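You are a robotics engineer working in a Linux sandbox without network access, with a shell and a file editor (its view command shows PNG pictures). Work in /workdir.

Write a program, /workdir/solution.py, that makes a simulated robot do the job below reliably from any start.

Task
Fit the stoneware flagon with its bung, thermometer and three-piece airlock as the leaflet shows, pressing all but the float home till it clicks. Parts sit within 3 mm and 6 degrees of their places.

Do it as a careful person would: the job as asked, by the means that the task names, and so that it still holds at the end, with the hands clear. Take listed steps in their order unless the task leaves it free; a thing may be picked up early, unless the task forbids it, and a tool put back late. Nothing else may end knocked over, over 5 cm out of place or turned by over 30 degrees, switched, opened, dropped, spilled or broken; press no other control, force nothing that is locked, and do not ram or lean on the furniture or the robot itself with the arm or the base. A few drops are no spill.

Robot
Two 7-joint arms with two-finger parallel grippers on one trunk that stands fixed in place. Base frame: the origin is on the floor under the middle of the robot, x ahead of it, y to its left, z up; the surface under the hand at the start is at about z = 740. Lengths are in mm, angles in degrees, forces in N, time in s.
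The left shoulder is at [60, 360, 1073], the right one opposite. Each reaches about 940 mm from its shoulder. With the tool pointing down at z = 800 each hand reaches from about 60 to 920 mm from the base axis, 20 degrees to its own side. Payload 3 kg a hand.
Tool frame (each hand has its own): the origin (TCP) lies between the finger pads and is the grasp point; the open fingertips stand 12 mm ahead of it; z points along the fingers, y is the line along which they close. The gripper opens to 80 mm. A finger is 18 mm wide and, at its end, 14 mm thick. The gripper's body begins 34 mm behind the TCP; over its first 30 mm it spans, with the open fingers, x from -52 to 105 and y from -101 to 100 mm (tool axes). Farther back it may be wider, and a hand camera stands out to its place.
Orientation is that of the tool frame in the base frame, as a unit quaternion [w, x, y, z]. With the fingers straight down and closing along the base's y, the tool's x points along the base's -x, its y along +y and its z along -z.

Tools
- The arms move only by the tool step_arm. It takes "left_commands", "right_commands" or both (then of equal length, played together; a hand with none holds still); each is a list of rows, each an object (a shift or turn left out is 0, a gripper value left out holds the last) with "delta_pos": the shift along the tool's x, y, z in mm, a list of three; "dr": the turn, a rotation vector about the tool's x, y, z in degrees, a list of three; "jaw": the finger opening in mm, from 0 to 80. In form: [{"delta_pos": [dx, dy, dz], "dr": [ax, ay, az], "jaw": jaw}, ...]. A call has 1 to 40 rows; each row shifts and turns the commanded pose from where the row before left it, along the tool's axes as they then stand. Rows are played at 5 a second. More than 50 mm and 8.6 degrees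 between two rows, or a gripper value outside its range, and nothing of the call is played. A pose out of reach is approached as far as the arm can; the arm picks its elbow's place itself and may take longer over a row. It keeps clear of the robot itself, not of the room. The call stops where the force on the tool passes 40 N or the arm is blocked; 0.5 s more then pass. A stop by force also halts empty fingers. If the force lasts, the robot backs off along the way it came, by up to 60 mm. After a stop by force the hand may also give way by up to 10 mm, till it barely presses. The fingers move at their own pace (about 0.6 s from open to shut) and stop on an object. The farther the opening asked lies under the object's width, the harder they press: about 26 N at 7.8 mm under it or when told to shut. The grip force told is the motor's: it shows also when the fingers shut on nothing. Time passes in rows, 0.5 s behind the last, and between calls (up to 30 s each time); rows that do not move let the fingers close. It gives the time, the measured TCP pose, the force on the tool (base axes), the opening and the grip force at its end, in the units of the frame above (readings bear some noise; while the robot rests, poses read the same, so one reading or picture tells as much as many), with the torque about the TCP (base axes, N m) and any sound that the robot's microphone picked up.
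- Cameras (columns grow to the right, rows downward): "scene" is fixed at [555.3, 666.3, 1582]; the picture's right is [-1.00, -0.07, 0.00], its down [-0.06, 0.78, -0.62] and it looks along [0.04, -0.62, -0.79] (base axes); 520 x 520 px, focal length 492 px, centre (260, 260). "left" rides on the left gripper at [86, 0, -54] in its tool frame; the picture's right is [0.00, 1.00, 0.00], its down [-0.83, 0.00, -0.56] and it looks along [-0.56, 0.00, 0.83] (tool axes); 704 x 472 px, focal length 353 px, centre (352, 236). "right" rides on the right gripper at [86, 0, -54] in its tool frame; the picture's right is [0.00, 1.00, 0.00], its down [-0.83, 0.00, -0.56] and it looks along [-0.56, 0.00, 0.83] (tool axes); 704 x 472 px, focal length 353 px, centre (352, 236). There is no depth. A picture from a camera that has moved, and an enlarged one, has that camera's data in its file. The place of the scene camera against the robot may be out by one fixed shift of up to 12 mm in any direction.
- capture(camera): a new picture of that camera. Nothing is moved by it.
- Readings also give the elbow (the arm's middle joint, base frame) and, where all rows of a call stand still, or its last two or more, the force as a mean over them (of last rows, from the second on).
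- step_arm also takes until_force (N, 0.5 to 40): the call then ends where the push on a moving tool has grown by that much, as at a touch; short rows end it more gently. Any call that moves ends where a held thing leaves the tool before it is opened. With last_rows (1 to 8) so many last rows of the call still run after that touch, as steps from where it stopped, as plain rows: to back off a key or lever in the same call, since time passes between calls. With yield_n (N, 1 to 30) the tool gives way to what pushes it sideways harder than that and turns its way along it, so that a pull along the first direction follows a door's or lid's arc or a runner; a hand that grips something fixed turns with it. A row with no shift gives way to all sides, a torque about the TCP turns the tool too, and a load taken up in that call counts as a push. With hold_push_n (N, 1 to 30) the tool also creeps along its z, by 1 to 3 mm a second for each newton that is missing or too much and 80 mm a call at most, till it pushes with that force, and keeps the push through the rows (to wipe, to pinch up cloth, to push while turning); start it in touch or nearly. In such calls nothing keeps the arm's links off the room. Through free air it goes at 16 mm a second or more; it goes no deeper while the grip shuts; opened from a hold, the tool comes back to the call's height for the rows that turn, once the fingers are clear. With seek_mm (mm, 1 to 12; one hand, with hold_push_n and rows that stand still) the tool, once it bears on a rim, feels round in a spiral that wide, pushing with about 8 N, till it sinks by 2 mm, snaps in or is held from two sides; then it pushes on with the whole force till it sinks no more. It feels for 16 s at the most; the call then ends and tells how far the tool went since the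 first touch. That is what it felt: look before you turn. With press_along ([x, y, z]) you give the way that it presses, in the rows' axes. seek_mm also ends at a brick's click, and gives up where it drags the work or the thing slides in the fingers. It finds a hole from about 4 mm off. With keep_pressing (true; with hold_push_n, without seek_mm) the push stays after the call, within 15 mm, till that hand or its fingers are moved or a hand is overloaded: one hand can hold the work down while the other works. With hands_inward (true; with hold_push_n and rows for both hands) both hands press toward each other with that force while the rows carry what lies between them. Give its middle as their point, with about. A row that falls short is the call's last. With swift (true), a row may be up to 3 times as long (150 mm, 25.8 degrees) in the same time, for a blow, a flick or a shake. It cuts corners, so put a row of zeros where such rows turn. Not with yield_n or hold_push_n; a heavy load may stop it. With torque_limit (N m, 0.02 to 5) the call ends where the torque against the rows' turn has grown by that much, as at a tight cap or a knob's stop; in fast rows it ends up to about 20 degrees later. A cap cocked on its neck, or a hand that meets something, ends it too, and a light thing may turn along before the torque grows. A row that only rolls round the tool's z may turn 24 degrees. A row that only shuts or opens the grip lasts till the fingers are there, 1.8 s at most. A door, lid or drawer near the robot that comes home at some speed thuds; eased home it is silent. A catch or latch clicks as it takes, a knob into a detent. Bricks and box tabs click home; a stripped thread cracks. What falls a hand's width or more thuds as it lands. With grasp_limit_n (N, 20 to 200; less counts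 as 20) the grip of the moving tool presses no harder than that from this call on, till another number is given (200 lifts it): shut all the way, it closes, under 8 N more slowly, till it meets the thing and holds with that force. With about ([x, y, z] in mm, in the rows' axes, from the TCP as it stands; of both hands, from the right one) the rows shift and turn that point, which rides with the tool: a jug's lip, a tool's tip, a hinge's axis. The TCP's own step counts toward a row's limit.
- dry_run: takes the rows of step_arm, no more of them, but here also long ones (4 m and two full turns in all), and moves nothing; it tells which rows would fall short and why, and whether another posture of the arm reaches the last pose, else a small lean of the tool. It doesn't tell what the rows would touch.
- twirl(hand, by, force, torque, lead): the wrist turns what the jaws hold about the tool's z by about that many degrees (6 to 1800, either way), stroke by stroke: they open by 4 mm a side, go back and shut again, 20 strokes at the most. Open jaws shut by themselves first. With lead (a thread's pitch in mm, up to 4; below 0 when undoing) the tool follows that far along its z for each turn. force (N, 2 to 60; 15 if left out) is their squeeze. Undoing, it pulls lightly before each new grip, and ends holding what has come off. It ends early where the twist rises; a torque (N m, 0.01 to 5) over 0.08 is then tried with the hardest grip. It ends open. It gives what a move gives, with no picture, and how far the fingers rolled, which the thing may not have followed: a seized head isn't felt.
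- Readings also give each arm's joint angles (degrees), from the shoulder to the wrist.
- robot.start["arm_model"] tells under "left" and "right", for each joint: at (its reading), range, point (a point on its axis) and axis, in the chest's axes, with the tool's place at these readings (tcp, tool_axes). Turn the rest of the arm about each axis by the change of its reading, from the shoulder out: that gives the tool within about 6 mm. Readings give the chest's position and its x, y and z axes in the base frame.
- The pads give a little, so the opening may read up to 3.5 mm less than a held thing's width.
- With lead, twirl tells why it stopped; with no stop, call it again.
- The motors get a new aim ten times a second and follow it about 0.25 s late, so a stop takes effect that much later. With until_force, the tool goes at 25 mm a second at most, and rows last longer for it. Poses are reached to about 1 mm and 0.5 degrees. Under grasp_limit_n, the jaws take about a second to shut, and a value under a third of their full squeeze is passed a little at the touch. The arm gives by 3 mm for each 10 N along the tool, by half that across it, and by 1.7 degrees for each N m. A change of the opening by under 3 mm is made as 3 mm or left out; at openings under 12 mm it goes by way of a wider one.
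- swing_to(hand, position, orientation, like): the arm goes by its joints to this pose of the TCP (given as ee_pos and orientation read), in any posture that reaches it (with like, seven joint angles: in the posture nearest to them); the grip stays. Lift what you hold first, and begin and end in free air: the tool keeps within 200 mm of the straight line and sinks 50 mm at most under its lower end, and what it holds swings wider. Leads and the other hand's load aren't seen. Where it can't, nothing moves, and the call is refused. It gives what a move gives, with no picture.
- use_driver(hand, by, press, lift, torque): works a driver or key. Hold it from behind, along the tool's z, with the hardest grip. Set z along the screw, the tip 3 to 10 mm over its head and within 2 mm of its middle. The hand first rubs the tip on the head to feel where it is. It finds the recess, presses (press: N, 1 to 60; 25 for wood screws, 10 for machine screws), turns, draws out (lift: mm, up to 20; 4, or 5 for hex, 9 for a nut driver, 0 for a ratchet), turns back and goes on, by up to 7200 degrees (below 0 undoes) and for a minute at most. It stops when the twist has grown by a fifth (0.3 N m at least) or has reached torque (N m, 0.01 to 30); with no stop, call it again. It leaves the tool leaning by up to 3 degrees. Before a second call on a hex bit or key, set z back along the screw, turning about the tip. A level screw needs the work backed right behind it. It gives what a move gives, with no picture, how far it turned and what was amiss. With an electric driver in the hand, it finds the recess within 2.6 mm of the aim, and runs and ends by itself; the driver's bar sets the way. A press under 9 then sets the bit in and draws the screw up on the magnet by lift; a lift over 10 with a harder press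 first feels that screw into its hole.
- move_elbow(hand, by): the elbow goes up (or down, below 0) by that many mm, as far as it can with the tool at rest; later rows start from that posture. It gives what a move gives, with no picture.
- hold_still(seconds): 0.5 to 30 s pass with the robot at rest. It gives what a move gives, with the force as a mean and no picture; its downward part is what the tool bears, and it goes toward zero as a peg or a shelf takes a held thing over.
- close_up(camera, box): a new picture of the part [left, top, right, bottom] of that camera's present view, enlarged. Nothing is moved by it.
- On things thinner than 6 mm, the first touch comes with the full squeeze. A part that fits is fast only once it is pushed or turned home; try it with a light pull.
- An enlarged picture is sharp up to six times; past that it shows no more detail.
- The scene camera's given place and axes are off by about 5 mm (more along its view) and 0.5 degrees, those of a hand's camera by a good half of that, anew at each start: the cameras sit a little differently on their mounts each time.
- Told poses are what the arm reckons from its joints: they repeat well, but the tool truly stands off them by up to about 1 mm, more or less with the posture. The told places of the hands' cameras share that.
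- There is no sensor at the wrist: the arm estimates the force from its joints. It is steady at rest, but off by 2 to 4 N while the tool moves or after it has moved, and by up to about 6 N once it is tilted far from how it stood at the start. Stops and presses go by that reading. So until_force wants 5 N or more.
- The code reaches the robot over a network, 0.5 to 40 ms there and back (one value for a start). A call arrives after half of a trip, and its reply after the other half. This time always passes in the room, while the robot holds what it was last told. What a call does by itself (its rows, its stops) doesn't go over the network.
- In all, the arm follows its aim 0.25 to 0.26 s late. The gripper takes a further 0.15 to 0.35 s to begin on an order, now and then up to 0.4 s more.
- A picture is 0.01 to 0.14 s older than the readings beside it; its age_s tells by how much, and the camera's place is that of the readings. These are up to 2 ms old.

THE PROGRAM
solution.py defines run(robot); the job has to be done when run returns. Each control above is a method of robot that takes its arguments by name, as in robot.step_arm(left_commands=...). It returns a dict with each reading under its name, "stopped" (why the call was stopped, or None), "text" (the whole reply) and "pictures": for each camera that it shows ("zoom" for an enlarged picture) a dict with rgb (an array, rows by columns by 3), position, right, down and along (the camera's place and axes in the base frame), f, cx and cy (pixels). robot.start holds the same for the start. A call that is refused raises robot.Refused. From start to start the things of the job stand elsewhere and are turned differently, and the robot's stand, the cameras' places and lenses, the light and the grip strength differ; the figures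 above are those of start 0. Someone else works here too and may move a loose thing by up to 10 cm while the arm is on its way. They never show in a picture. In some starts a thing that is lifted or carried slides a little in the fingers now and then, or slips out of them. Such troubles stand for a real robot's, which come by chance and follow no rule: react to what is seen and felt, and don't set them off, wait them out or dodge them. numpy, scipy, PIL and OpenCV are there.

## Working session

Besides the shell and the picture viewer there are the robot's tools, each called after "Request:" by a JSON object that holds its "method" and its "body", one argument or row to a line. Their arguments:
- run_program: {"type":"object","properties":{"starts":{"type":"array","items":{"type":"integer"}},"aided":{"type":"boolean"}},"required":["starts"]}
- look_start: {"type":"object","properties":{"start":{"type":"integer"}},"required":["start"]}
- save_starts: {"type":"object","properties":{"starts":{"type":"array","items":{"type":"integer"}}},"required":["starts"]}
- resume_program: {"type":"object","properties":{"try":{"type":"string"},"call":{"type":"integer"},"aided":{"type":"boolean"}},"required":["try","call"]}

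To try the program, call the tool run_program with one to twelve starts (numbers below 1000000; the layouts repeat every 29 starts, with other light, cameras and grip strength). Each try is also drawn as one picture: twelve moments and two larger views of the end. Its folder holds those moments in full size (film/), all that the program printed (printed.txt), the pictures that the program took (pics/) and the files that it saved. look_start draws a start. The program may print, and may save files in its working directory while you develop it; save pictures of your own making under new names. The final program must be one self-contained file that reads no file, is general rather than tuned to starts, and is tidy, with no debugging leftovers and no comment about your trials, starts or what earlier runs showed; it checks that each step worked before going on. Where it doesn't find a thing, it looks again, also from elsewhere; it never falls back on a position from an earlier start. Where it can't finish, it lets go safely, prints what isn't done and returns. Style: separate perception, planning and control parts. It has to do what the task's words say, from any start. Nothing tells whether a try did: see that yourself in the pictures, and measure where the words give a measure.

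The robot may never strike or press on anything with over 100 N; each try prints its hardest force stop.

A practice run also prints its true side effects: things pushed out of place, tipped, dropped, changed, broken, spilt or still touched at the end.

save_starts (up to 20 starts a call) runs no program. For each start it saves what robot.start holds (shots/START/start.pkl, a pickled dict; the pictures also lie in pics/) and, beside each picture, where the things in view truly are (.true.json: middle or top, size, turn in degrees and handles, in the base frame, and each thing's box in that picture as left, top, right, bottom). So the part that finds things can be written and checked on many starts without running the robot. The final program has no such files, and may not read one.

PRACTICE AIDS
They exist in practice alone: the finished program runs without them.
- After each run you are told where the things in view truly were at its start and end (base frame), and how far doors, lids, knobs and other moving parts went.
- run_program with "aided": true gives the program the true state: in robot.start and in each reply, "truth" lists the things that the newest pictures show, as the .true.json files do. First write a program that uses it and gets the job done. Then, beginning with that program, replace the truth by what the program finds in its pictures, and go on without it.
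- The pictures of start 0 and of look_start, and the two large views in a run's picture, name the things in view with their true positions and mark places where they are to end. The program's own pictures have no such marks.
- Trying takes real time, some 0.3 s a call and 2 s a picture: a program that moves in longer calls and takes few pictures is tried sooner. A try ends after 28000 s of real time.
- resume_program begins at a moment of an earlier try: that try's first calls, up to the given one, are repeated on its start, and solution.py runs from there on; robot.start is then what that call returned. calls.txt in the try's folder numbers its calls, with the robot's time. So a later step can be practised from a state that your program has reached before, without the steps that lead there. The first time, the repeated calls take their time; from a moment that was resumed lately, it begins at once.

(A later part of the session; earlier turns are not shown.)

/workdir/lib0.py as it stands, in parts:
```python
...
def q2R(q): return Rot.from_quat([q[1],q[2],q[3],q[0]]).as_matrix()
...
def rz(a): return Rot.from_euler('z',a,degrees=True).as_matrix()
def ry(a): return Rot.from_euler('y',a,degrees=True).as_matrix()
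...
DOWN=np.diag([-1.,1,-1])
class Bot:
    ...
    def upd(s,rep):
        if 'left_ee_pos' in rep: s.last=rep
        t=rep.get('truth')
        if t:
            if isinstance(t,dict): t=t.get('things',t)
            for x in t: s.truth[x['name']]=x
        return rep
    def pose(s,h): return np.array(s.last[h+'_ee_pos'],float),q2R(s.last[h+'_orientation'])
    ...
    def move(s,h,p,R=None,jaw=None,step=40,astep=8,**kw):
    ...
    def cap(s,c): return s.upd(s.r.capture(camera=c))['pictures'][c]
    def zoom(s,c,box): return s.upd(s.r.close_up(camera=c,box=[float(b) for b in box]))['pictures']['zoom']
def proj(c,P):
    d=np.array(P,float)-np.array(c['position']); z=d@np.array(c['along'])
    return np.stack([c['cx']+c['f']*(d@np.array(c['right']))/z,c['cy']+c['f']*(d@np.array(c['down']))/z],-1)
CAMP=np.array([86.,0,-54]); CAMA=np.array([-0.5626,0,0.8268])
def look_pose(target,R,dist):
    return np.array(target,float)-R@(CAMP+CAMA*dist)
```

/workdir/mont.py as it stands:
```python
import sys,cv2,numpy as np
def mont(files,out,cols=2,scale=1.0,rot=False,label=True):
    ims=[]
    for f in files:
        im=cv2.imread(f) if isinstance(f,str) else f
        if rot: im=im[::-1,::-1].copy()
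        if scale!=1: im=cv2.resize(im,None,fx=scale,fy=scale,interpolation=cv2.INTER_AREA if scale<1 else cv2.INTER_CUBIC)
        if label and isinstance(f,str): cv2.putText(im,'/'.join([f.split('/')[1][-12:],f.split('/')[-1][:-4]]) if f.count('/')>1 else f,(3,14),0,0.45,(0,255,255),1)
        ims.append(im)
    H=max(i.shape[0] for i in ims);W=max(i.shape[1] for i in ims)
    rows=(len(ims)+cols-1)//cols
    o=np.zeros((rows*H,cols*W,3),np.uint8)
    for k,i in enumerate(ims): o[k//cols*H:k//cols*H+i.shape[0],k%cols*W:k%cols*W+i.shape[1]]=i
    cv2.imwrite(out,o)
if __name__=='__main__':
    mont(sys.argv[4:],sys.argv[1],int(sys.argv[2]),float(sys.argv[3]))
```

View /workdir/v/a.png

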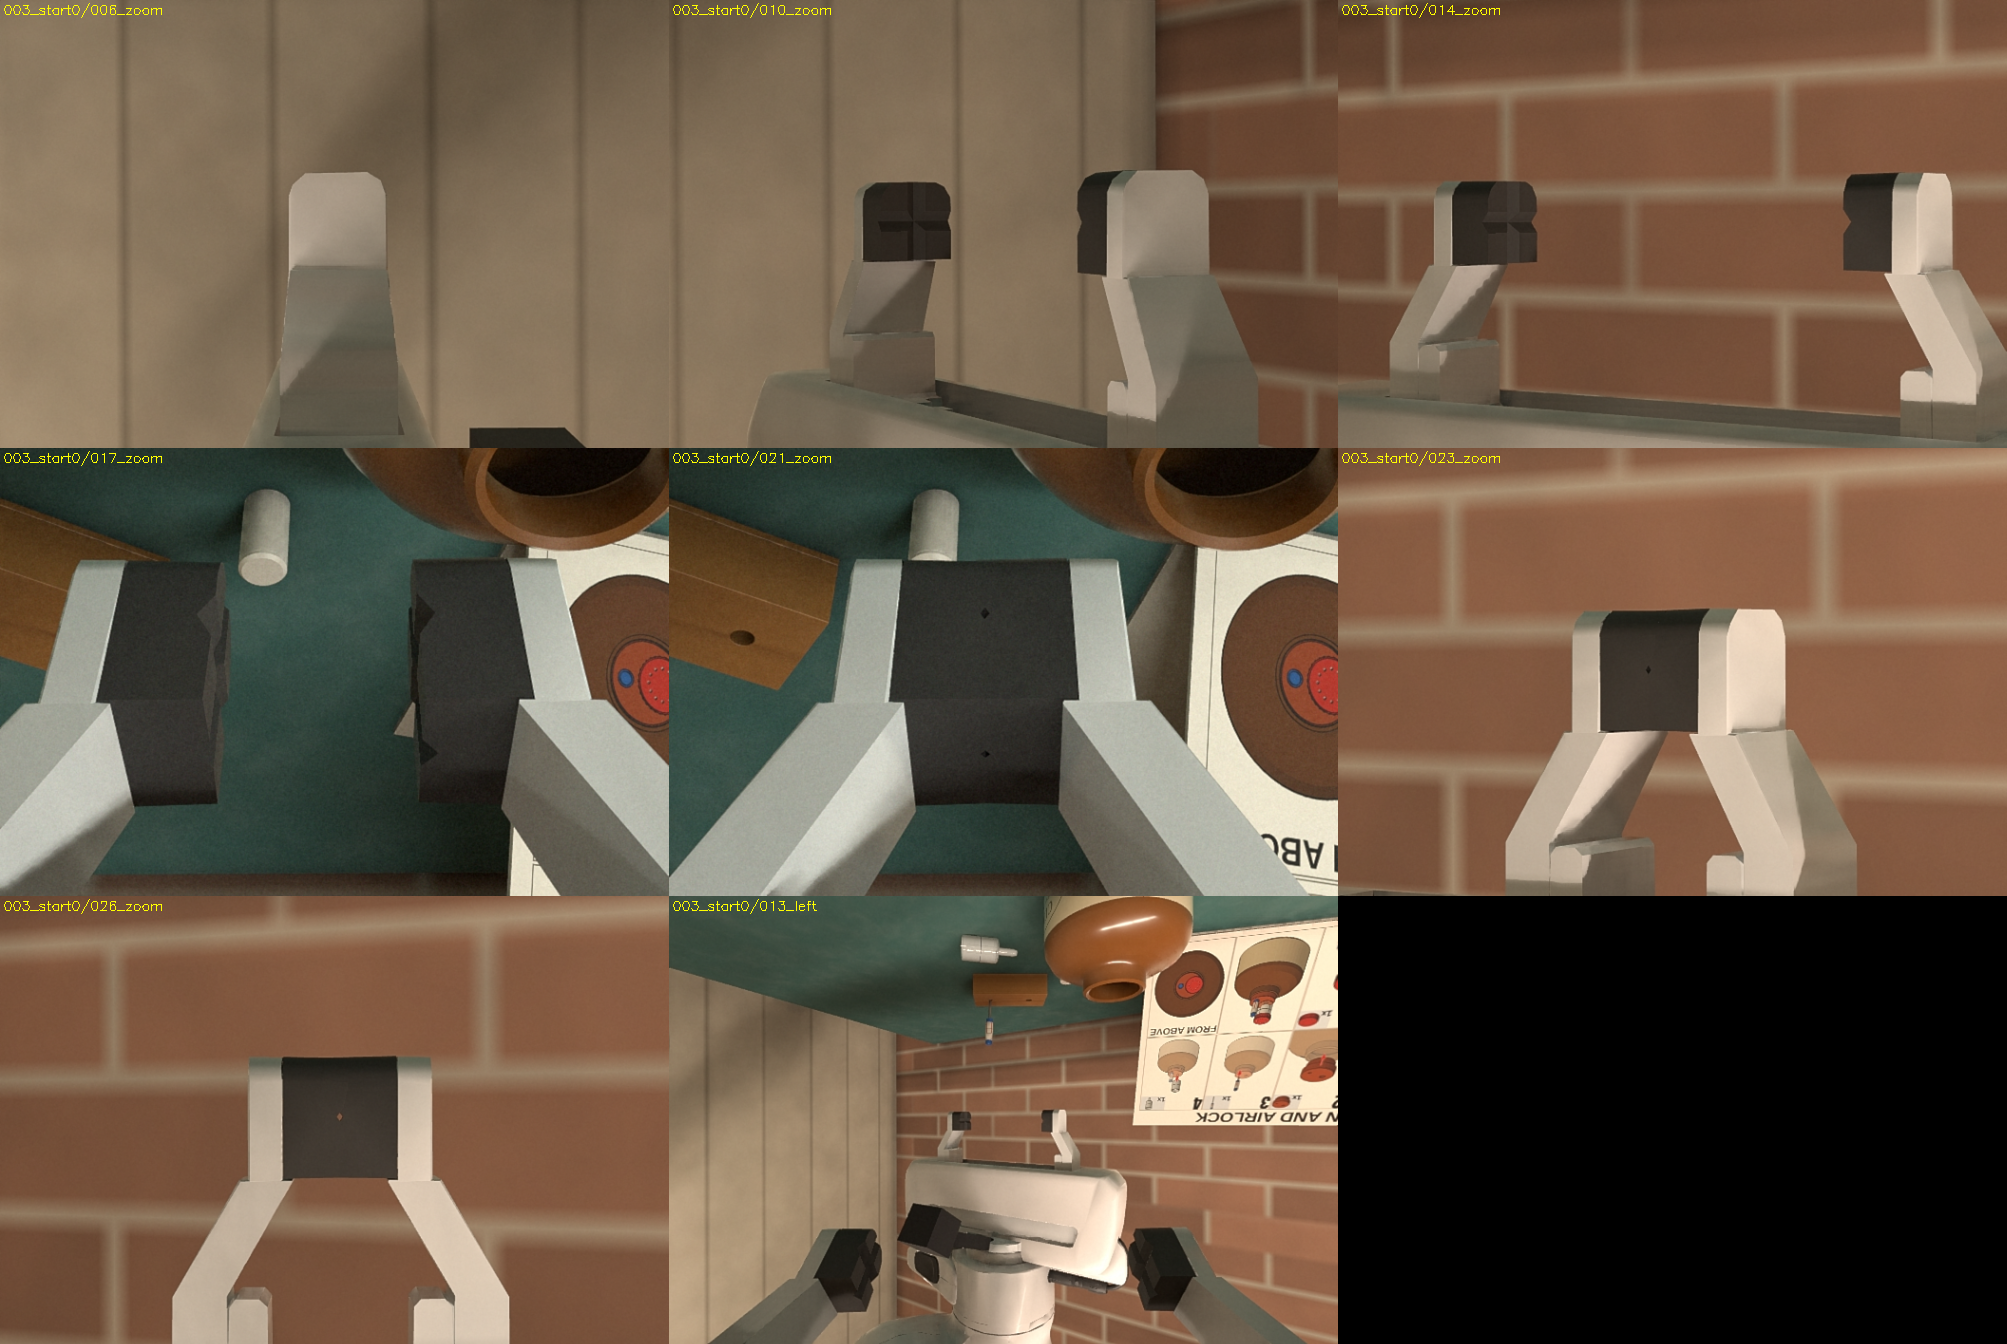

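```bash
cd /workdir; cat >> lib0.py <<'EOF'
def frame(z,x):
    z=np.array(z,float);z/=np.linalg.norm(z);x=np.array(x,float);x-=z*(x@z);x/=np.linalg.norm(x)
    return np.stack([x,np.cross(z,x),z],1)
def zoom_at(b,h,P,rad):
    p,R=b.pose(h)
    c=dict(position=p+R@CAMP,along=R@CAMA,right=R[:,1],down=np.cross(R@CAMA,R[:,1]),f=353,cx=352,cy=236)
    u,v=proj(c,P); d=(np.array(P)-c['position'])@c['along']; w=max(rad*353/d,39.4)
    return b.zoom(h,[max(0,u-w*1.49),max(0,v-w),min(704,u+w*1.49),min(472,v+w)])
EOF
cat > ex3.py <<'EOF'
def run(robot):
    b=Bot(robot)
    data=[]
    def views(n,h,rad,lst,dz=0):
        t=np.array(b.truth[n]['centre'])+[0,0,dz]
        for az,tilt,d in lst:
            R=rz(az)@ry(-tilt)@DOWN
            b.move(h,b.pose(h)[0]*[1,1,0]+[0,0,max(b.pose(h)[0][2],940)])
            p=look_pose(t,R,d)
            b.move(h,p*[1,1,0]+[0,0,max(p[2],940)],R)
            b.move(h,p,R)
            z=zoom_at(b,h,t,rad); data.append((n,h,b.pose(h),z))
    b.move('left',[400,450,1100],DOWN)
    views('airlock cup','right',45,[(0,-30,190),(90,0,190),(-41,10,190),(49,20,220)])
    views('thermometer','right',60,[(0,10,230),(60,30,240),(-30,35,240),(0,-20,220)],10)
    views('airlock float','right',25,[(0,0,200),(20,20,220),(70,15,220)])
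    b.move('right',[600,-200,1000])
    b.move('right',[400,-450,1100],DOWN)
    views('stoneware flagon','left',40,[(0,0,180),(-90,0,180),(-45,-30,180),(-45,35,200)],55)
    views('stoneware flagon','left',90,[(-45,40,300)])
    views('two-hole bung','left',36,[(0,0,180),(-90,0,180),(90,0,180),(0,-30,180),(0,30,240)])
    views('airlock cap','left',25,[(0,0,170),(-90,0,170),(0,30,240)])
    pickle.dump(data,open('views.pkl','wb'))
EOF
cat lib0.py ex3.py > solution.py
```

```text
(no output)
```

Request:
{"method": "run_program", "body": {
  "starts": [0],
  "aided": true
}}

```text
start 0: the program ran to its end; ended at 118 s after 99 calls; force stops 0; side effects: none; picture: runs/004_start0/film.png
truly, at the start (base frame, mm): stoneware flagon middle [636.0, -10.0, 799.0], turned -31.0 degrees; airlock float middle [776.0, -110.0, 759.0], turned -88.0 degrees; two-hole bung middle [518.0, 187.0, 755.0], turned 42.0 degrees; thermometer middle [788.0, -262.0, 800.0], turned -120.0 degrees; airlock cup middle [668.0, -186.0, 756.0], turned 139.0 degrees; airlock cap middle [629.0, 372.0, 747.0], turned 54.0 degrees; oak block middle [806.0, -230.0, 758.0], turned -120.0 degrees
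truly, at the end (base frame, mm): stoneware flagon middle [636.0, -10.0, 799.0], turned -31.0 degrees; airlock float middle [776.0, -110.0, 759.0], turned -88.0 degrees; two-hole bung middle [518.0, 187.0, 755.0], turned 42.0 degrees; thermometer middle [788.0, -262.0, 800.0], turned -120.0 degrees; airlock cup middle [668.0, -186.0, 756.0], turned 139.0 degrees; airlock cap middle [629.0, 372.0, 747.0], turned 54.0 degrees; leaflet middle [930.0, 182.0, 873.0], turned -107.0 degrees
1.4, 4.9, 2.6] w 80.1 stop None t 75.5
move left [503.1 123.3 940. ] err [ 0.4 -0.1 -0.5] ang 0 F [-1.8, 3.9, 1.8] w 80.1 stop None t 76.5
move left [502.7 187.  940. ] err [ 0.7 -0.6  0.5] ang 0.38 F [-2.3, 2.2, 0.8] w 80.1 stop None t 78.6
move left [502.7 187.  849.8] err [0.1 0.5 0.5] ang 0.41 F [-0.6, 1.8, 0.6] w 80.1 stop None t 79.7
move left [502.8 187.5 940. ] err [-0.4 -0.9  0. ] ang 0 F [-1.4, -1.0, -0.6] w 80.1 stop None t 80.8
move left [518.  202.3 940. ] err [1.  0.  0.4] ang 0.5 F [-3.8, -0.1, 0.0] w 80.1 stop None t 83.7
move left [518.  202.3 849.8] err [ 0.1  0.7 -0.9] ang 0.54 F [-0.7, 0.5, 0.1] w 80.1 stop None t 84.8
move left [518.1 203.  940. ] err [-0.3  0.2 -0.1] ang 0 F [-1.6, 0.4, -1.2] w 80.1 stop None t 86.1
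move left [518.  171.7 940. ] err [ 0.4 -1.1  0.3] ang 0.49 F [-1.2, 1.2, -0.5] w 80.1 stop None t 91.2
move left [518.  171.7 849.8] err [-0.3  0.2 -0.5] ang 0.44 F [-2.4, -0.8, 0.9] w 80.1 stop None t 92.4
move left [517.7 171.9 940. ] err [ 0.3 -0.5  0.3] ang 0 F [-0.8, 0.8, -1.2] w 80.1 stop None t 93.6
move left [552.2 187.  940. ] err [-0.4  0.6 -0.5] ang 0.26 F [-3.2, -0.2, -1.1] w 80.1 stop None t 96.5
move left [552.2 187.  844.8] err [ 0.2 -0.3  0. ] ang 0.17 F [-1.9, 0.9, -1.0] w 80.1 stop None t 97.6
move left [552.4 186.7 940. ] err [-0.2  0.4  0. ] ang 0 F [-3.6, 2.2, -0.5] w 80.1 stop None t 98.9
move left [403.3 187.  940. ] err [ 0.5 -0.1  0.6] ang 0.27 F [-0.2, 1.8, -0.4] w 80.1 stop None t 101.3
move left [403.3 187.  855.6] err [-0.  -0.6 -0.4] ang 0.29 F [-1.8, 2.2, 0.3] w 80.1 stop None t 102.9
move left [403.3 186.4 940. ] err [-0.4  0.6  0.1] ang 0 F [-0.5, 1.0, -1.5] w 80.1 stop None t 104.2
move left [619.4 372.  940. ] err [ 0.6  0.4 -0.3] ang 0.2 F [-1.1, 0.4, -1.0] w 80.1 stop None t 106.3
move left [619.4 372.  833.6] err [-0.1  0.4 -0.1] ang 0.11 F [-1.2, 2.2, -0.4] w 80.1 stop None t 107.4
move left [619.3 372.4 940. ] err [-0.2 -0.7  0.3] ang 0 F [-0.6, 1.2, -1.4] w 80.1 stop None t 108.6
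move left [629.  381.6 940. ] err [0.6 0.4 0.5] ang 0.3 F [-1.9, -0.5, 0.5] w 80.1 stop None t 111.5
move left [629.  381.6 833.6] err [-0.5 -0.4  0.4] ang 0.3 F [-0.9, 0.7, 0.0] w 80.1 stop None t 112.6
move left [628.5 381.2 940. ] err [-0.2 -0.6 -0.6] ang 0 F [-0.8, 2.4, -1.4] w 80.1 stop None t 113.7
move left [514.3 372.  940. ] err [-0.2 -0.3 -0.8] ang 0.7 F [0.8, 3.6, 1.3] w 80.1 stop None t 116.9
move left [514.3 372.  847.6] err [-0.3  1.5 -1.7] ang 0.42 F [1.0, 2.9, 0.6] w 80.1 stop None t 118.1
```

```bash
cd /workdir; ls runs/004_start0; python3 mont.py v/a.png 5 0.58 runs/004_start0/pics/*zoom.png
```

```text
calls.txt
film
film.png
pics
printed.txt
solution.py
views.pkl
```

View /workdir/v/a.png

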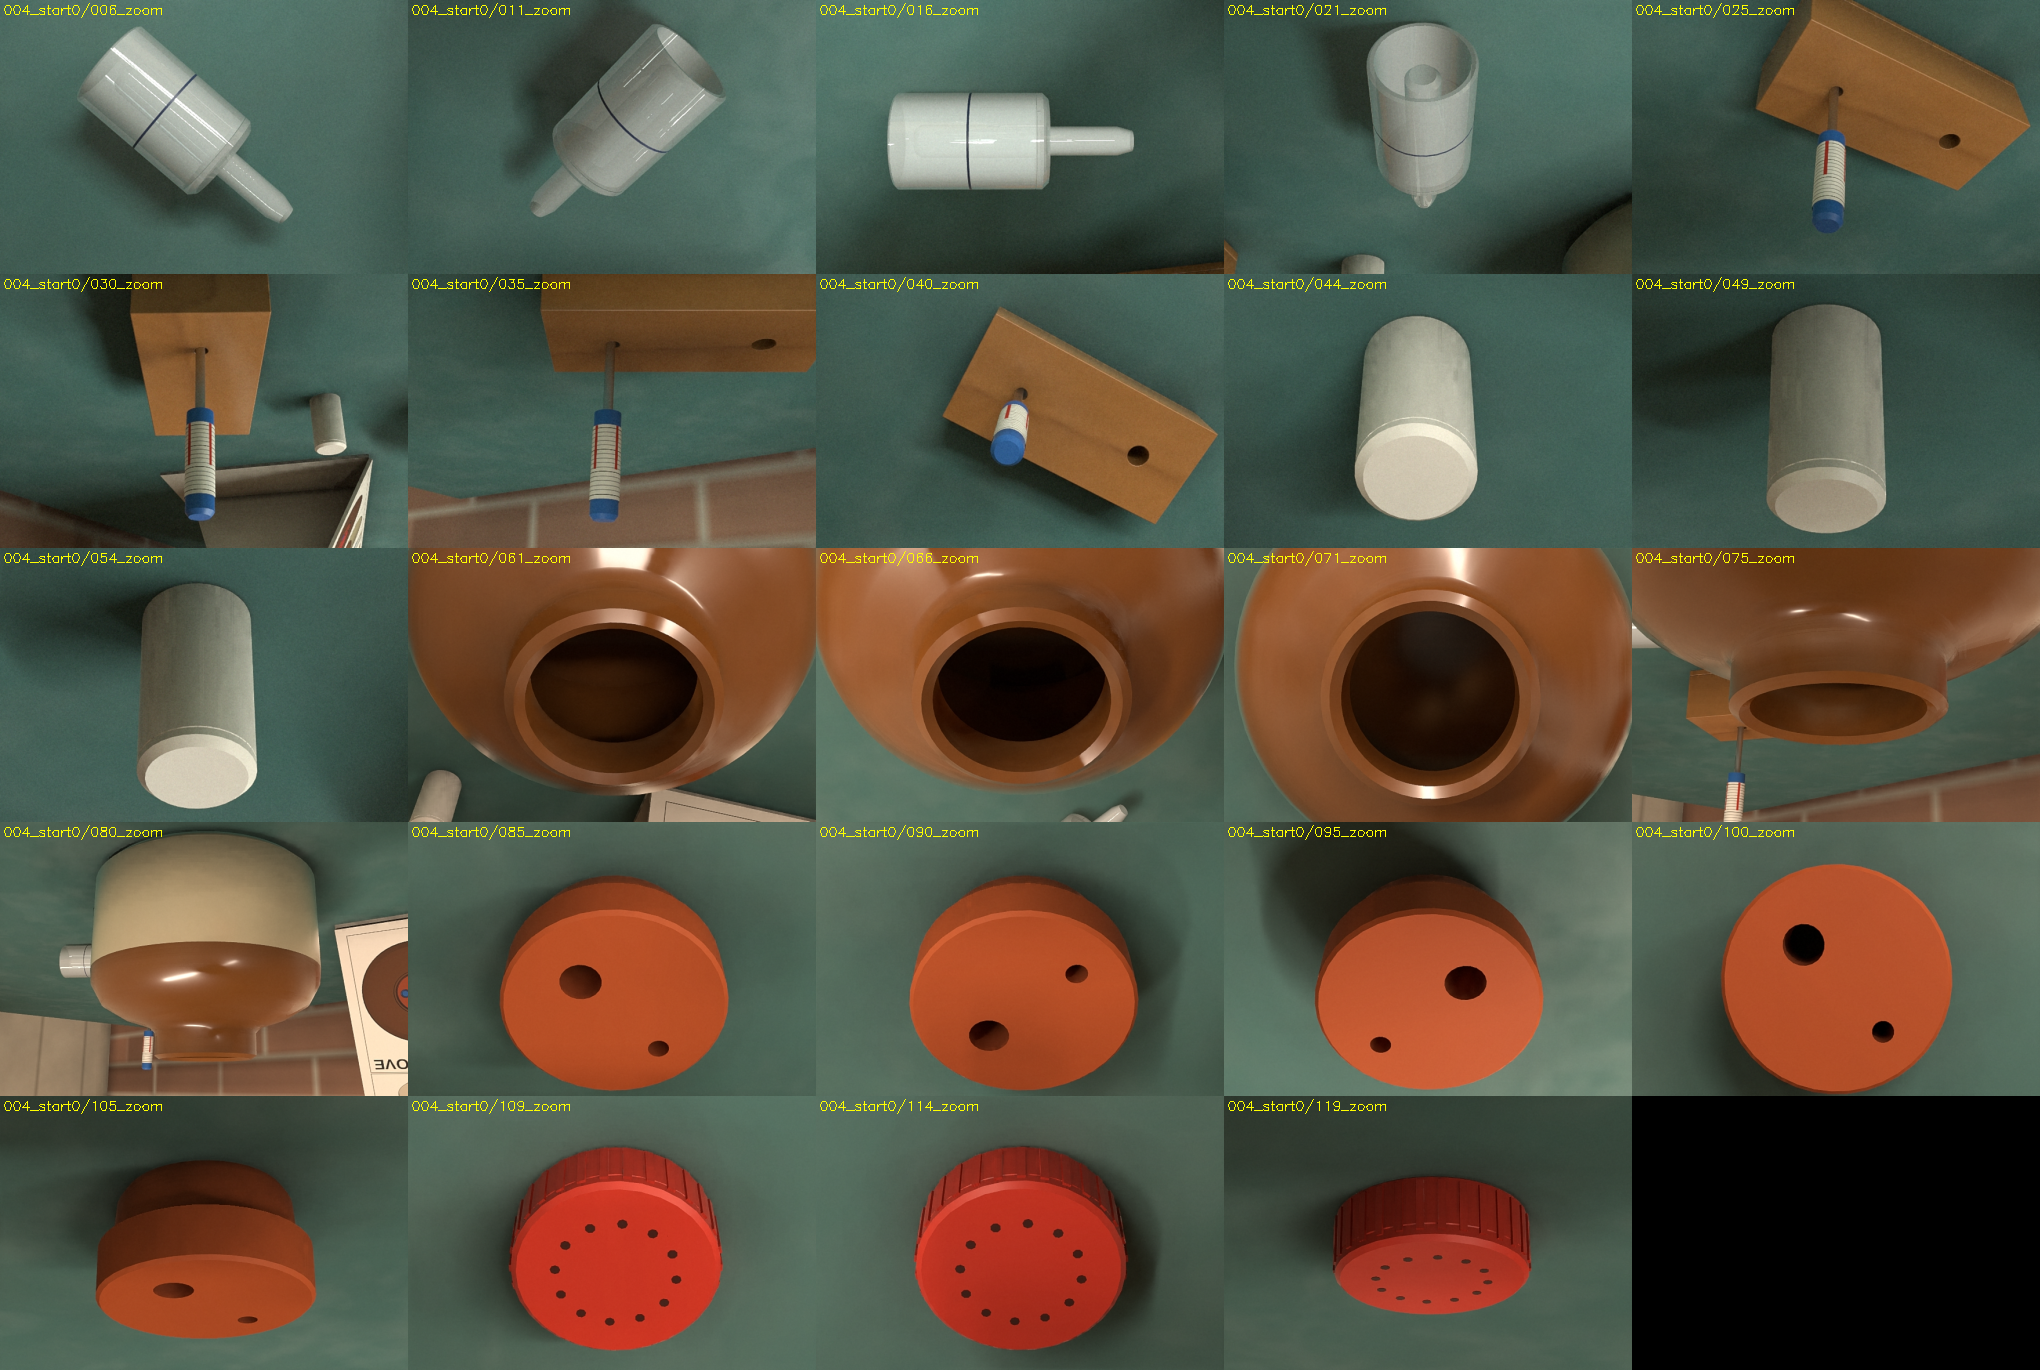

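```bash
cd /workdir; cat > t1.py <<'EOF'
from lib0 import *
from mont import *
ims=[]
for i in range(20):
    s=pickle.load(open(f'shots/{i}/start.pkl','rb'))
    for h in ('left','right'):
        c=s['pictures'][h]; R=q2R(s[h+'_orientation']); p=np.array(s[h+'_ee_pos'])
        if i<8: print(i,h,(R.T@(c['position']-p)).round(1),(R.T@c['along']).round(3),(R.T@c['right']).round(3),s[h+'_grip_width'],s[h+'_orientation'])
        ims.append(c['rgb'][:,:,::-1])
mont([im[320:472].copy() for im in ims[:24]],'v/a.png',3,0.9)
mont(ims[2:26],'v/b.png',5,0.56)
EOF
python3 t1.py
```

```text
0 left [ 87.2   0.3 -54.1] [-0.563  0.001  0.827] [ 0.     1.    -0.002] 80.1 [0.0, -0.001, 1.0, 0.0]
0 right [ 87.4   0.8 -53.9] [-0.563  0.002  0.826] [ 0.002  1.    -0.001] 80.1 [0.0, 0.0, 1.0, 0.0]
1 left [ 87.6   0.  -53.9] [-0.562  0.001  0.827] [ 0.     1.    -0.002] 80.0 [0.0, 0.0, 1.0, 0.0]
1 right [ 87.4   0.8 -53.6] [-0.562  0.     0.827] [ 0.  1. -0.] 80.0 [0.0, 0.0, 1.0, 0.0]
2 left [ 87.5  -0.2 -53.9] [-0.562  0.     0.827] [-0.     1.    -0.001] 79.9 [0.0, 0.0, 1.0, 0.0]
2 right [ 87.3   0.7 -54. ] [-0.564  0.001  0.826] [-0.     1.    -0.001] 79.9 [-0.001, -0.001, 1.0, -0.001]
3 left [ 87.6   0.1 -54.2] [-0.564  0.001  0.826] [-0.     1.    -0.002] 80.0 [0.0, -0.001, 1.0, -0.001]
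3 right [ 87.4   1.  -54.3] [-0.563 -0.     0.827] [-0.001  1.     0.   ] 80.0 [0.0, -0.001, 1.0, 0.0]
4 left [ 87.5  -0.1 -54.1] [-0.562  0.002  0.827] [ 0.002  1.    -0.001] 80.0 [0.0, 0.0, 1.0, 0.0]
4 right [ 87.3   0.6 -54.2] [-0.561  0.002  0.828] [ 0.002  1.    -0.001] 80.0 [0.001, 0.0, 1.0, 0.0]
5 left [ 87.4  -0.1 -53.8] [-0.561 -0.     0.828] [0.    1.    0.001] 79.9 [0.0, 0.0, 1.0, 0.0]
5 right [ 87.4   0.8 -53.9] [-0.561  0.     0.828] [0.001 1.    0.   ] 79.9 [0.0, 0.0, 1.0, 0.0]
6 left [ 87.5  -0.2 -54.2] [-0.561  0.001  0.828] [ 0.001  1.    -0.001] 80.2 [0.0, 0.0, 1.0, 0.0]
6 right [ 87.1   0.9 -54.1] [-0.562  0.001  0.827] [ 0.     1.    -0.001] 80.2 [0.0, -0.001, 1.0, 0.0]
7 left [ 87.2  -0.2 -54.3] [-0.562 -0.     0.828] [0. 1. 0.] 80.0 [0.0, 0.0, 1.0, 0.0]
7 right [ 87.3   0.7 -54. ] [-0.562 -0.     0.828] [-0.  1.  0.] 80.0 [0.0, 0.0, 1.0, 0.0]
```

View /workdir/v/b.png

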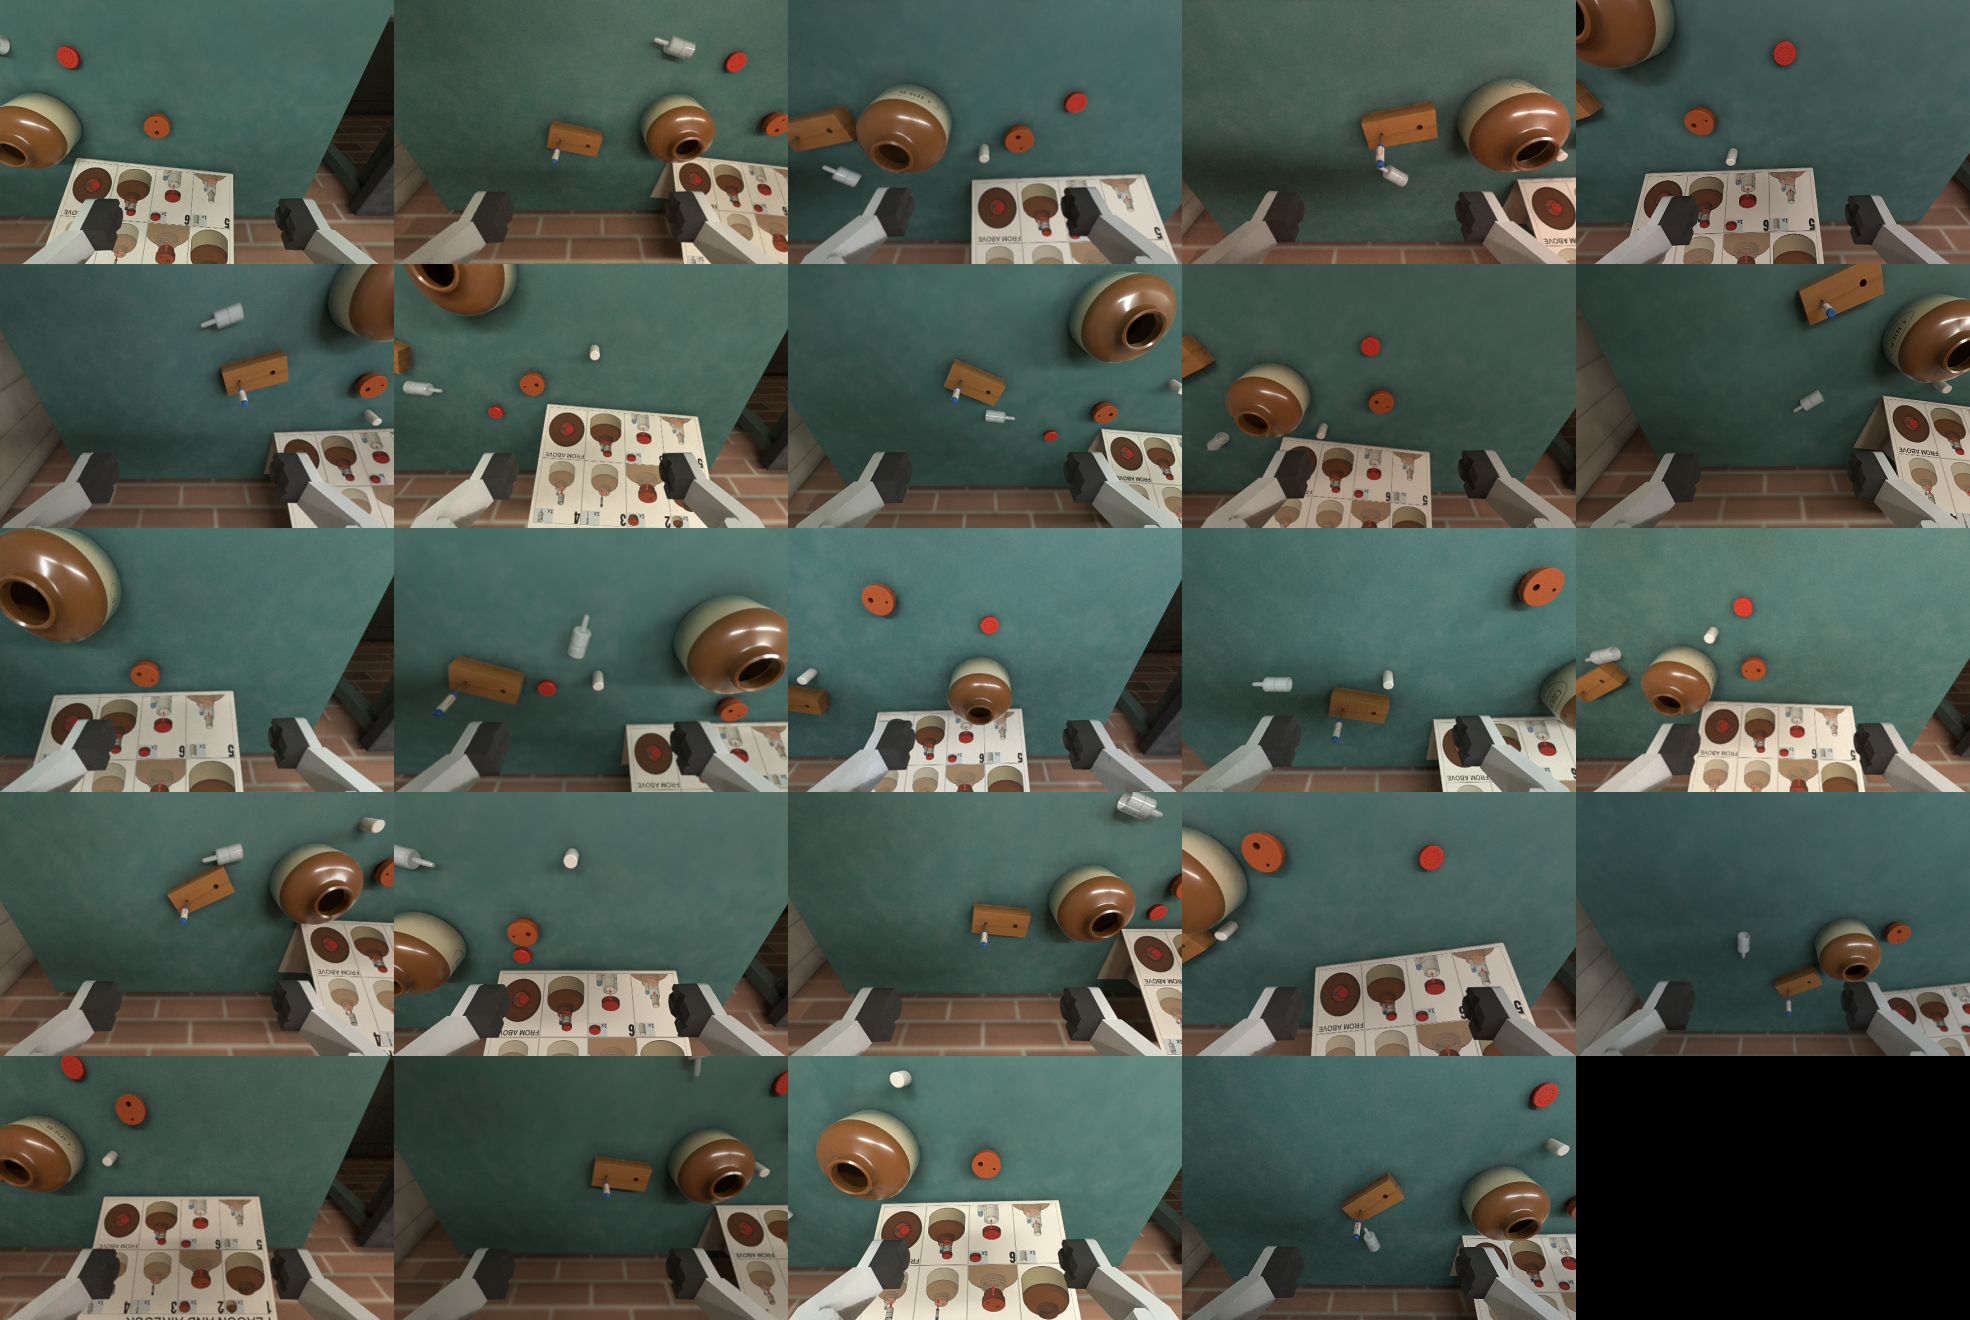

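```bash
cd /workdir; cat > t2.py <<'EOF'
from lib0 import *
from mont import *
d=pickle.load(open('runs/004_start0/views.pkl','rb'))
def grid(i,origin,axis,zr,rr,out,s=14):
    """resample picture i onto the plane through the axis that faces the camera"""
    c=d[i][3]; o=np.array(origin,float);a=np.array(axis,float)
    v=c['position']-(o+a*np.mean(zr)); e=np.cross(a,v);e/=np.linalg.norm(e)
    Z,Rr=np.meshgrid(np.arange(zr[0],zr[1],1/s),np.arange(-rr,rr,1/s))
    uv=proj(c,o+Z[...,None]*a+Rr[...,None]*e).astype('f4')-0.5
    im=cv2.remap(c['rgb'][:,:,::-1],uv[...,0],uv[...,1],cv2.INTER_CUBIC)
    for z in range(int(np.ceil(zr[0]/5))*5,zr[1],5):
        x=int((z-zr[0])*s); cv2.line(im,(x,0),(x,12),(0,255,255)); cv2.putText(im,str(z),(x-8,24),0,0.4,(0,255,255))
    for r in range(-rr//5*5,rr,5):
        y=int((r+rr)*s); cv2.line(im,(0,y),(12,y),(0,255,255)); cv2.putText(im,str(r),(14,y+4),0,0.4,(0,255,255))
    return im
y=np.radians(139)
a=-np.array([-np.sin(y),np.cos(y),0])*-1
ims=[grid(2,[668,-186,756],a,(-45,45),20,0),grid(6,[788,-262,744],[0,0,1],(25,118),12,0),grid(20,[518,187,740],[0,0,1],(-20,50),32,0,10)]
cv2.imwrite('v/a.png',np.vstack([np.pad(i,((0,0),(0,1320-i.shape[1]),(0,0))) for i in ims]))
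EOF
python3 t2.py
```

```text
(no output)
```

View /workdir/v/a.png

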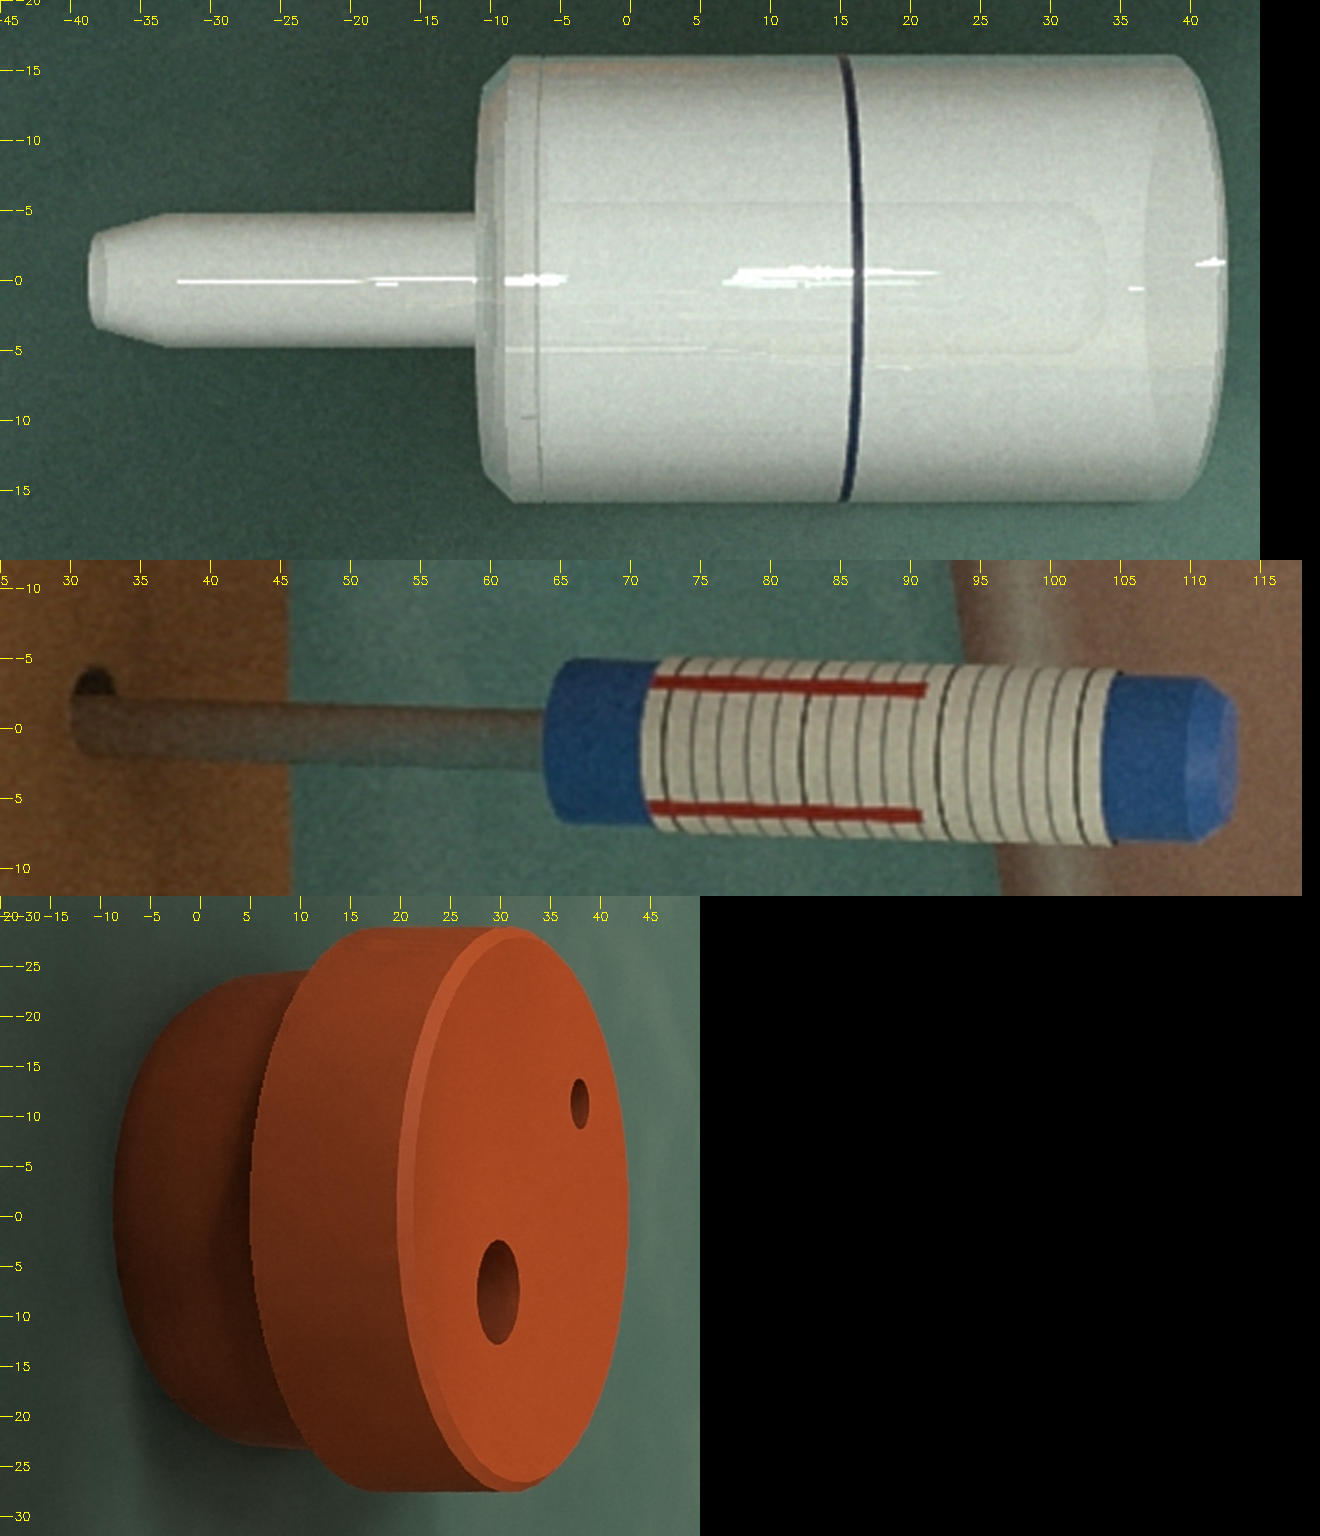

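```bash
cd /workdir; cat >> lib0.py <<'EOF'
def show(tag,h,rep):
    extra=[l for l in rep['text'].split('\n') if not l.startswith(('left_','right_','chest','clock','left joints','right joints'))]
    print(tag,'t',rep['clock'],rep[h+'_ee_pos'],rep[h+'_orientation'],'F',rep[h+'_contact_force'],'M',rep[h+'_moment'],'w',rep[h+'_grip_width'],rep[h+'_grip_force'],'stop',rep['stopped'],extra)
def T(b,n): 
    t=b.truth[n]; print('  truth',n,t['centre'],'yaw',t['yaw'],'tilt',t['tilt'],t['foot_top_z']); return np.array(t['centre'])
def st(b,h,rows,tag='',**kw):
    rep=b.upd(b.r.step_arm(**{h+'_commands':rows},**kw)); show(tag,h,rep); return rep
def fine(b,h,p,R):
    b.move(h,p,R); b.move(h,p,R)
EOF
cat > ex4.py <<'EOF'
def run(robot):
    b=Bot(robot); h='left'
    for d in [(30,0,0),(0,30,0),(0,0,30),(-30,-30,-30),(0,0,0),(0.5,0,0),(0.5,0,0),(-0.5,0,0),(-0.5,0,0),(0,0,0)]:
        st(b,h,[{'delta_pos':list(d)}],str(d))
    b.move('right',[450,-400,1100],DOWN)
    t=T(b,'two-hole bung'); f=T(b,'stoneware flagon')
    R=rz(-48)@DOWN
    b.move(h,[t[0],t[1],850],R)
    fine(b,h,[t[0],t[1],768.5],R)
    zoom_at(b,h,t,45)
    st(b,h,[{'jaw':0}],'close')
    zoom_at(b,h,t,45)
    b.move(h,[t[0],t[1],920],R)
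    fine(b,h,[f[0],f[1],895],R)
    b.cap(h); zoom_at(b,h,[f[0],f[1],870],50);T(b,'two-hole bung')
    st(b,h,[{'delta_pos':[0,0,3]}]*10,'down',until_force=6)
    zoom_at(b,h,[f[0],f[1],870],50);T(b,'two-hole bung')
    for n in (10,15,20,25,30):
        st(b,h,[{}]*5,'push%d'%n,hold_push_n=n)
        zoom_at(b,h,[f[0],f[1],870],50);T(b,'two-hole bung')
    st(b,h,[{'jaw':80}],'open')
    b.move(h,[f[0],f[1],950],R)
    zoom_at(b,h,[f[0],f[1],870],50);T(b,'two-hole bung');T(b,'stoneware flagon')
    b.move(h,[450,400,1100],DOWN)
EOF
cat lib0.py ex4.py > solution.py
```

```text
(no output)
```

Request:
{"method": "run_program", "body": {
  "starts": [0],
  "aided": true
}}

```text
start 0: the program crashed; ended at 3 s after 4 calls; force stops 0; side effects: none; picture: runs/005_start0/film.png
truly, at the start (base frame, mm): stoneware flagon middle [636.0, -10.0, 799.0], turned -31.0 degrees; airlock float middle [776.0, -110.0, 759.0], turned -88.0 degrees; two-hole bung middle [518.0, 187.0, 755.0], turned 42.0 degrees; thermometer middle [788.0, -262.0, 800.0], turned -120.0 degrees; airlock cup middle [668.0, -186.0, 756.0], turned 139.0 degrees; airlock cap middle [629.0, 372.0, 747.0], turned 54.0 degrees; oak block middle [806.0, -230.0, 758.0], turned -120.0 degrees
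truly, at the end (base frame, mm): stoneware flagon middle [636.0, -10.0, 799.0], turned -31.0 degrees; airlock float middle [776.0, -110.0, 759.0], turned -88.0 degrees; two-hole bung middle [518.0, 187.0, 755.0], turned 42.0 degrees; thermometer middle [788.0, -262.0, 800.0], turned -120.0 degrees; airlock cup middle [668.0, -186.0, 756.0], turned 139.0 degrees; airlock cap middle [629.0, 372.0, 747.0], turned 54.0 degrees; oak block middle [806.0, -230.0, 758.0], turned -120.0 degrees
(30, 0, 0) t 1.3 [442.2, 207.5, 1117.9] [0.0, 0.0, 1.0, 0.0] F [0.1, 1.6, 0.1] M [-0.15, 0.22, 0.26] w 80.1 0.1 stop None []
(0, 30, 0) t 2.0 [441.7, 237.5, 1117.9] [0.0, 0.0, 1.0, -0.001] F [-1.2, -1.4, -0.4] M [0.18, -0.22, 0.29] w 80.1 0.0 stop None []
(0, 0, 30) t 2.7 [441.8, 238.2, 1087.7] [-0.001, -0.001, 1.0, 0.0] F [-1.6, -0.8, 2.0] M [-0.06, -0.14, 0.24] w 80.1 0.1 stop None []
Traceback (most recent call last):
  File "solution.py", line 74, in run
    st(b,h,[{'delta_pos':list(d)}],str(d))
    ~~^^^^^^^^^^^^^^^^^^^^^^^^^^^^^^^^^^^^
  File "solution.py", line 68, in st
    rep=b.upd(b.r.step_arm(**{h+'_commands':rows},**kw)); show(tag,h,rep); return rep
              ~~~~~~~~~~~~^^^^^^^^^^^^^^^^^^^^^^^^^^^^^
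Refused: row 1 steps farther than a row can; nothing moved
```

```bash
cd /workdir; d=$(ls -d runs/* | tail -1); cat $d/printed.txt; tail -1 $d/calls.txt; python3 mont.py v/a.png 4 0.6 $d/pics/*zoom.png
```

```text
(30, 0, 0) t 1.3 [442.2, 207.5, 1117.9] [0.0, 0.0, 1.0, 0.0] F [0.1, 1.6, 0.1] M [-0.15, 0.22, 0.26] w 80.1 0.1 stop None []
(0, 30, 0) t 2.0 [441.7, 237.5, 1117.9] [0.0, 0.0, 1.0, -0.001] F [-1.2, -1.4, -0.4] M [0.18, -0.22, 0.29] w 80.1 0.0 stop None []
(0, 0, 30) t 2.7 [441.8, 238.2, 1087.7] [-0.001, -0.001, 1.0, 0.0] F [-1.6, -0.8, 2.0] M [-0.06, -0.14, 0.24] w 80.1 0.1 stop None []
Traceback (most recent call last):
  File "solution.py", line 74, in run
    st(b,h,[{'delta_pos':list(d)}],str(d))
    ~~^^^^^^^^^^^^^^^^^^^^^^^^^^^^^^^^^^^^
  File "solution.py", line 68, in st
    rep=b.upd(b.r.step_arm(**{h+'_commands':rows},**kw)); show(tag,h,rep); return rep
              ~~~~~~~~~~~~^^^^^^^^^^^^^^^^^^^^^^^^^^^^^
Refused: row 1 steps farther than a row can; nothing moved
3 2.7 s step_arm[ WARN:0@0.008] global loadsave.cpp:275 findDecoder imread_('runs/005_start0/pics/*zoom.png'): can't open/read file: check file path/integrity
Traceback (most recent call last):
  File "/workdir/mont.py", line 16, in <module>
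    mont(sys.argv[4:],sys.argv[1],int(sys.argv[2]),float(sys.argv[3]))
    ~~~~^^^^^^^^^^^^^^^^^^^^^^^^^^^^^^^^^^^^^^^^^^^^^^^^^^^^^^^^^^^^^^
  File "/workdir/mont.py", line 7, in mont
    if scale!=1: im=cv2.resize(im,None,fx=scale,fy=scale,interpolation=cv2.INTER_AREA if scale<1 else cv2.INTER_CUBIC)
                    ~~~~~~~~~~^^^^^^^^^^^^^^^^^^^^^^^^^^^^^^^^^^^^^^^^^^^^^^^^^^^^^^^^^^^^^^^^^^^^^^^^^^^^^^^^^^^^^^^^
cv2.error: OpenCV(4.12.0) /io/opencv/modules/imgproc/src/resize.cpp:4208: error: (-215:Assertion failed) !ssize.empty() in function 'resize'
```

```bash
cd /workdir; sed -i 's/(-30,-30,-30)/(-20,-20,-20)/' ex4.py; cat lib0.py ex4.py > solution.py
```

```text
(no output)
```

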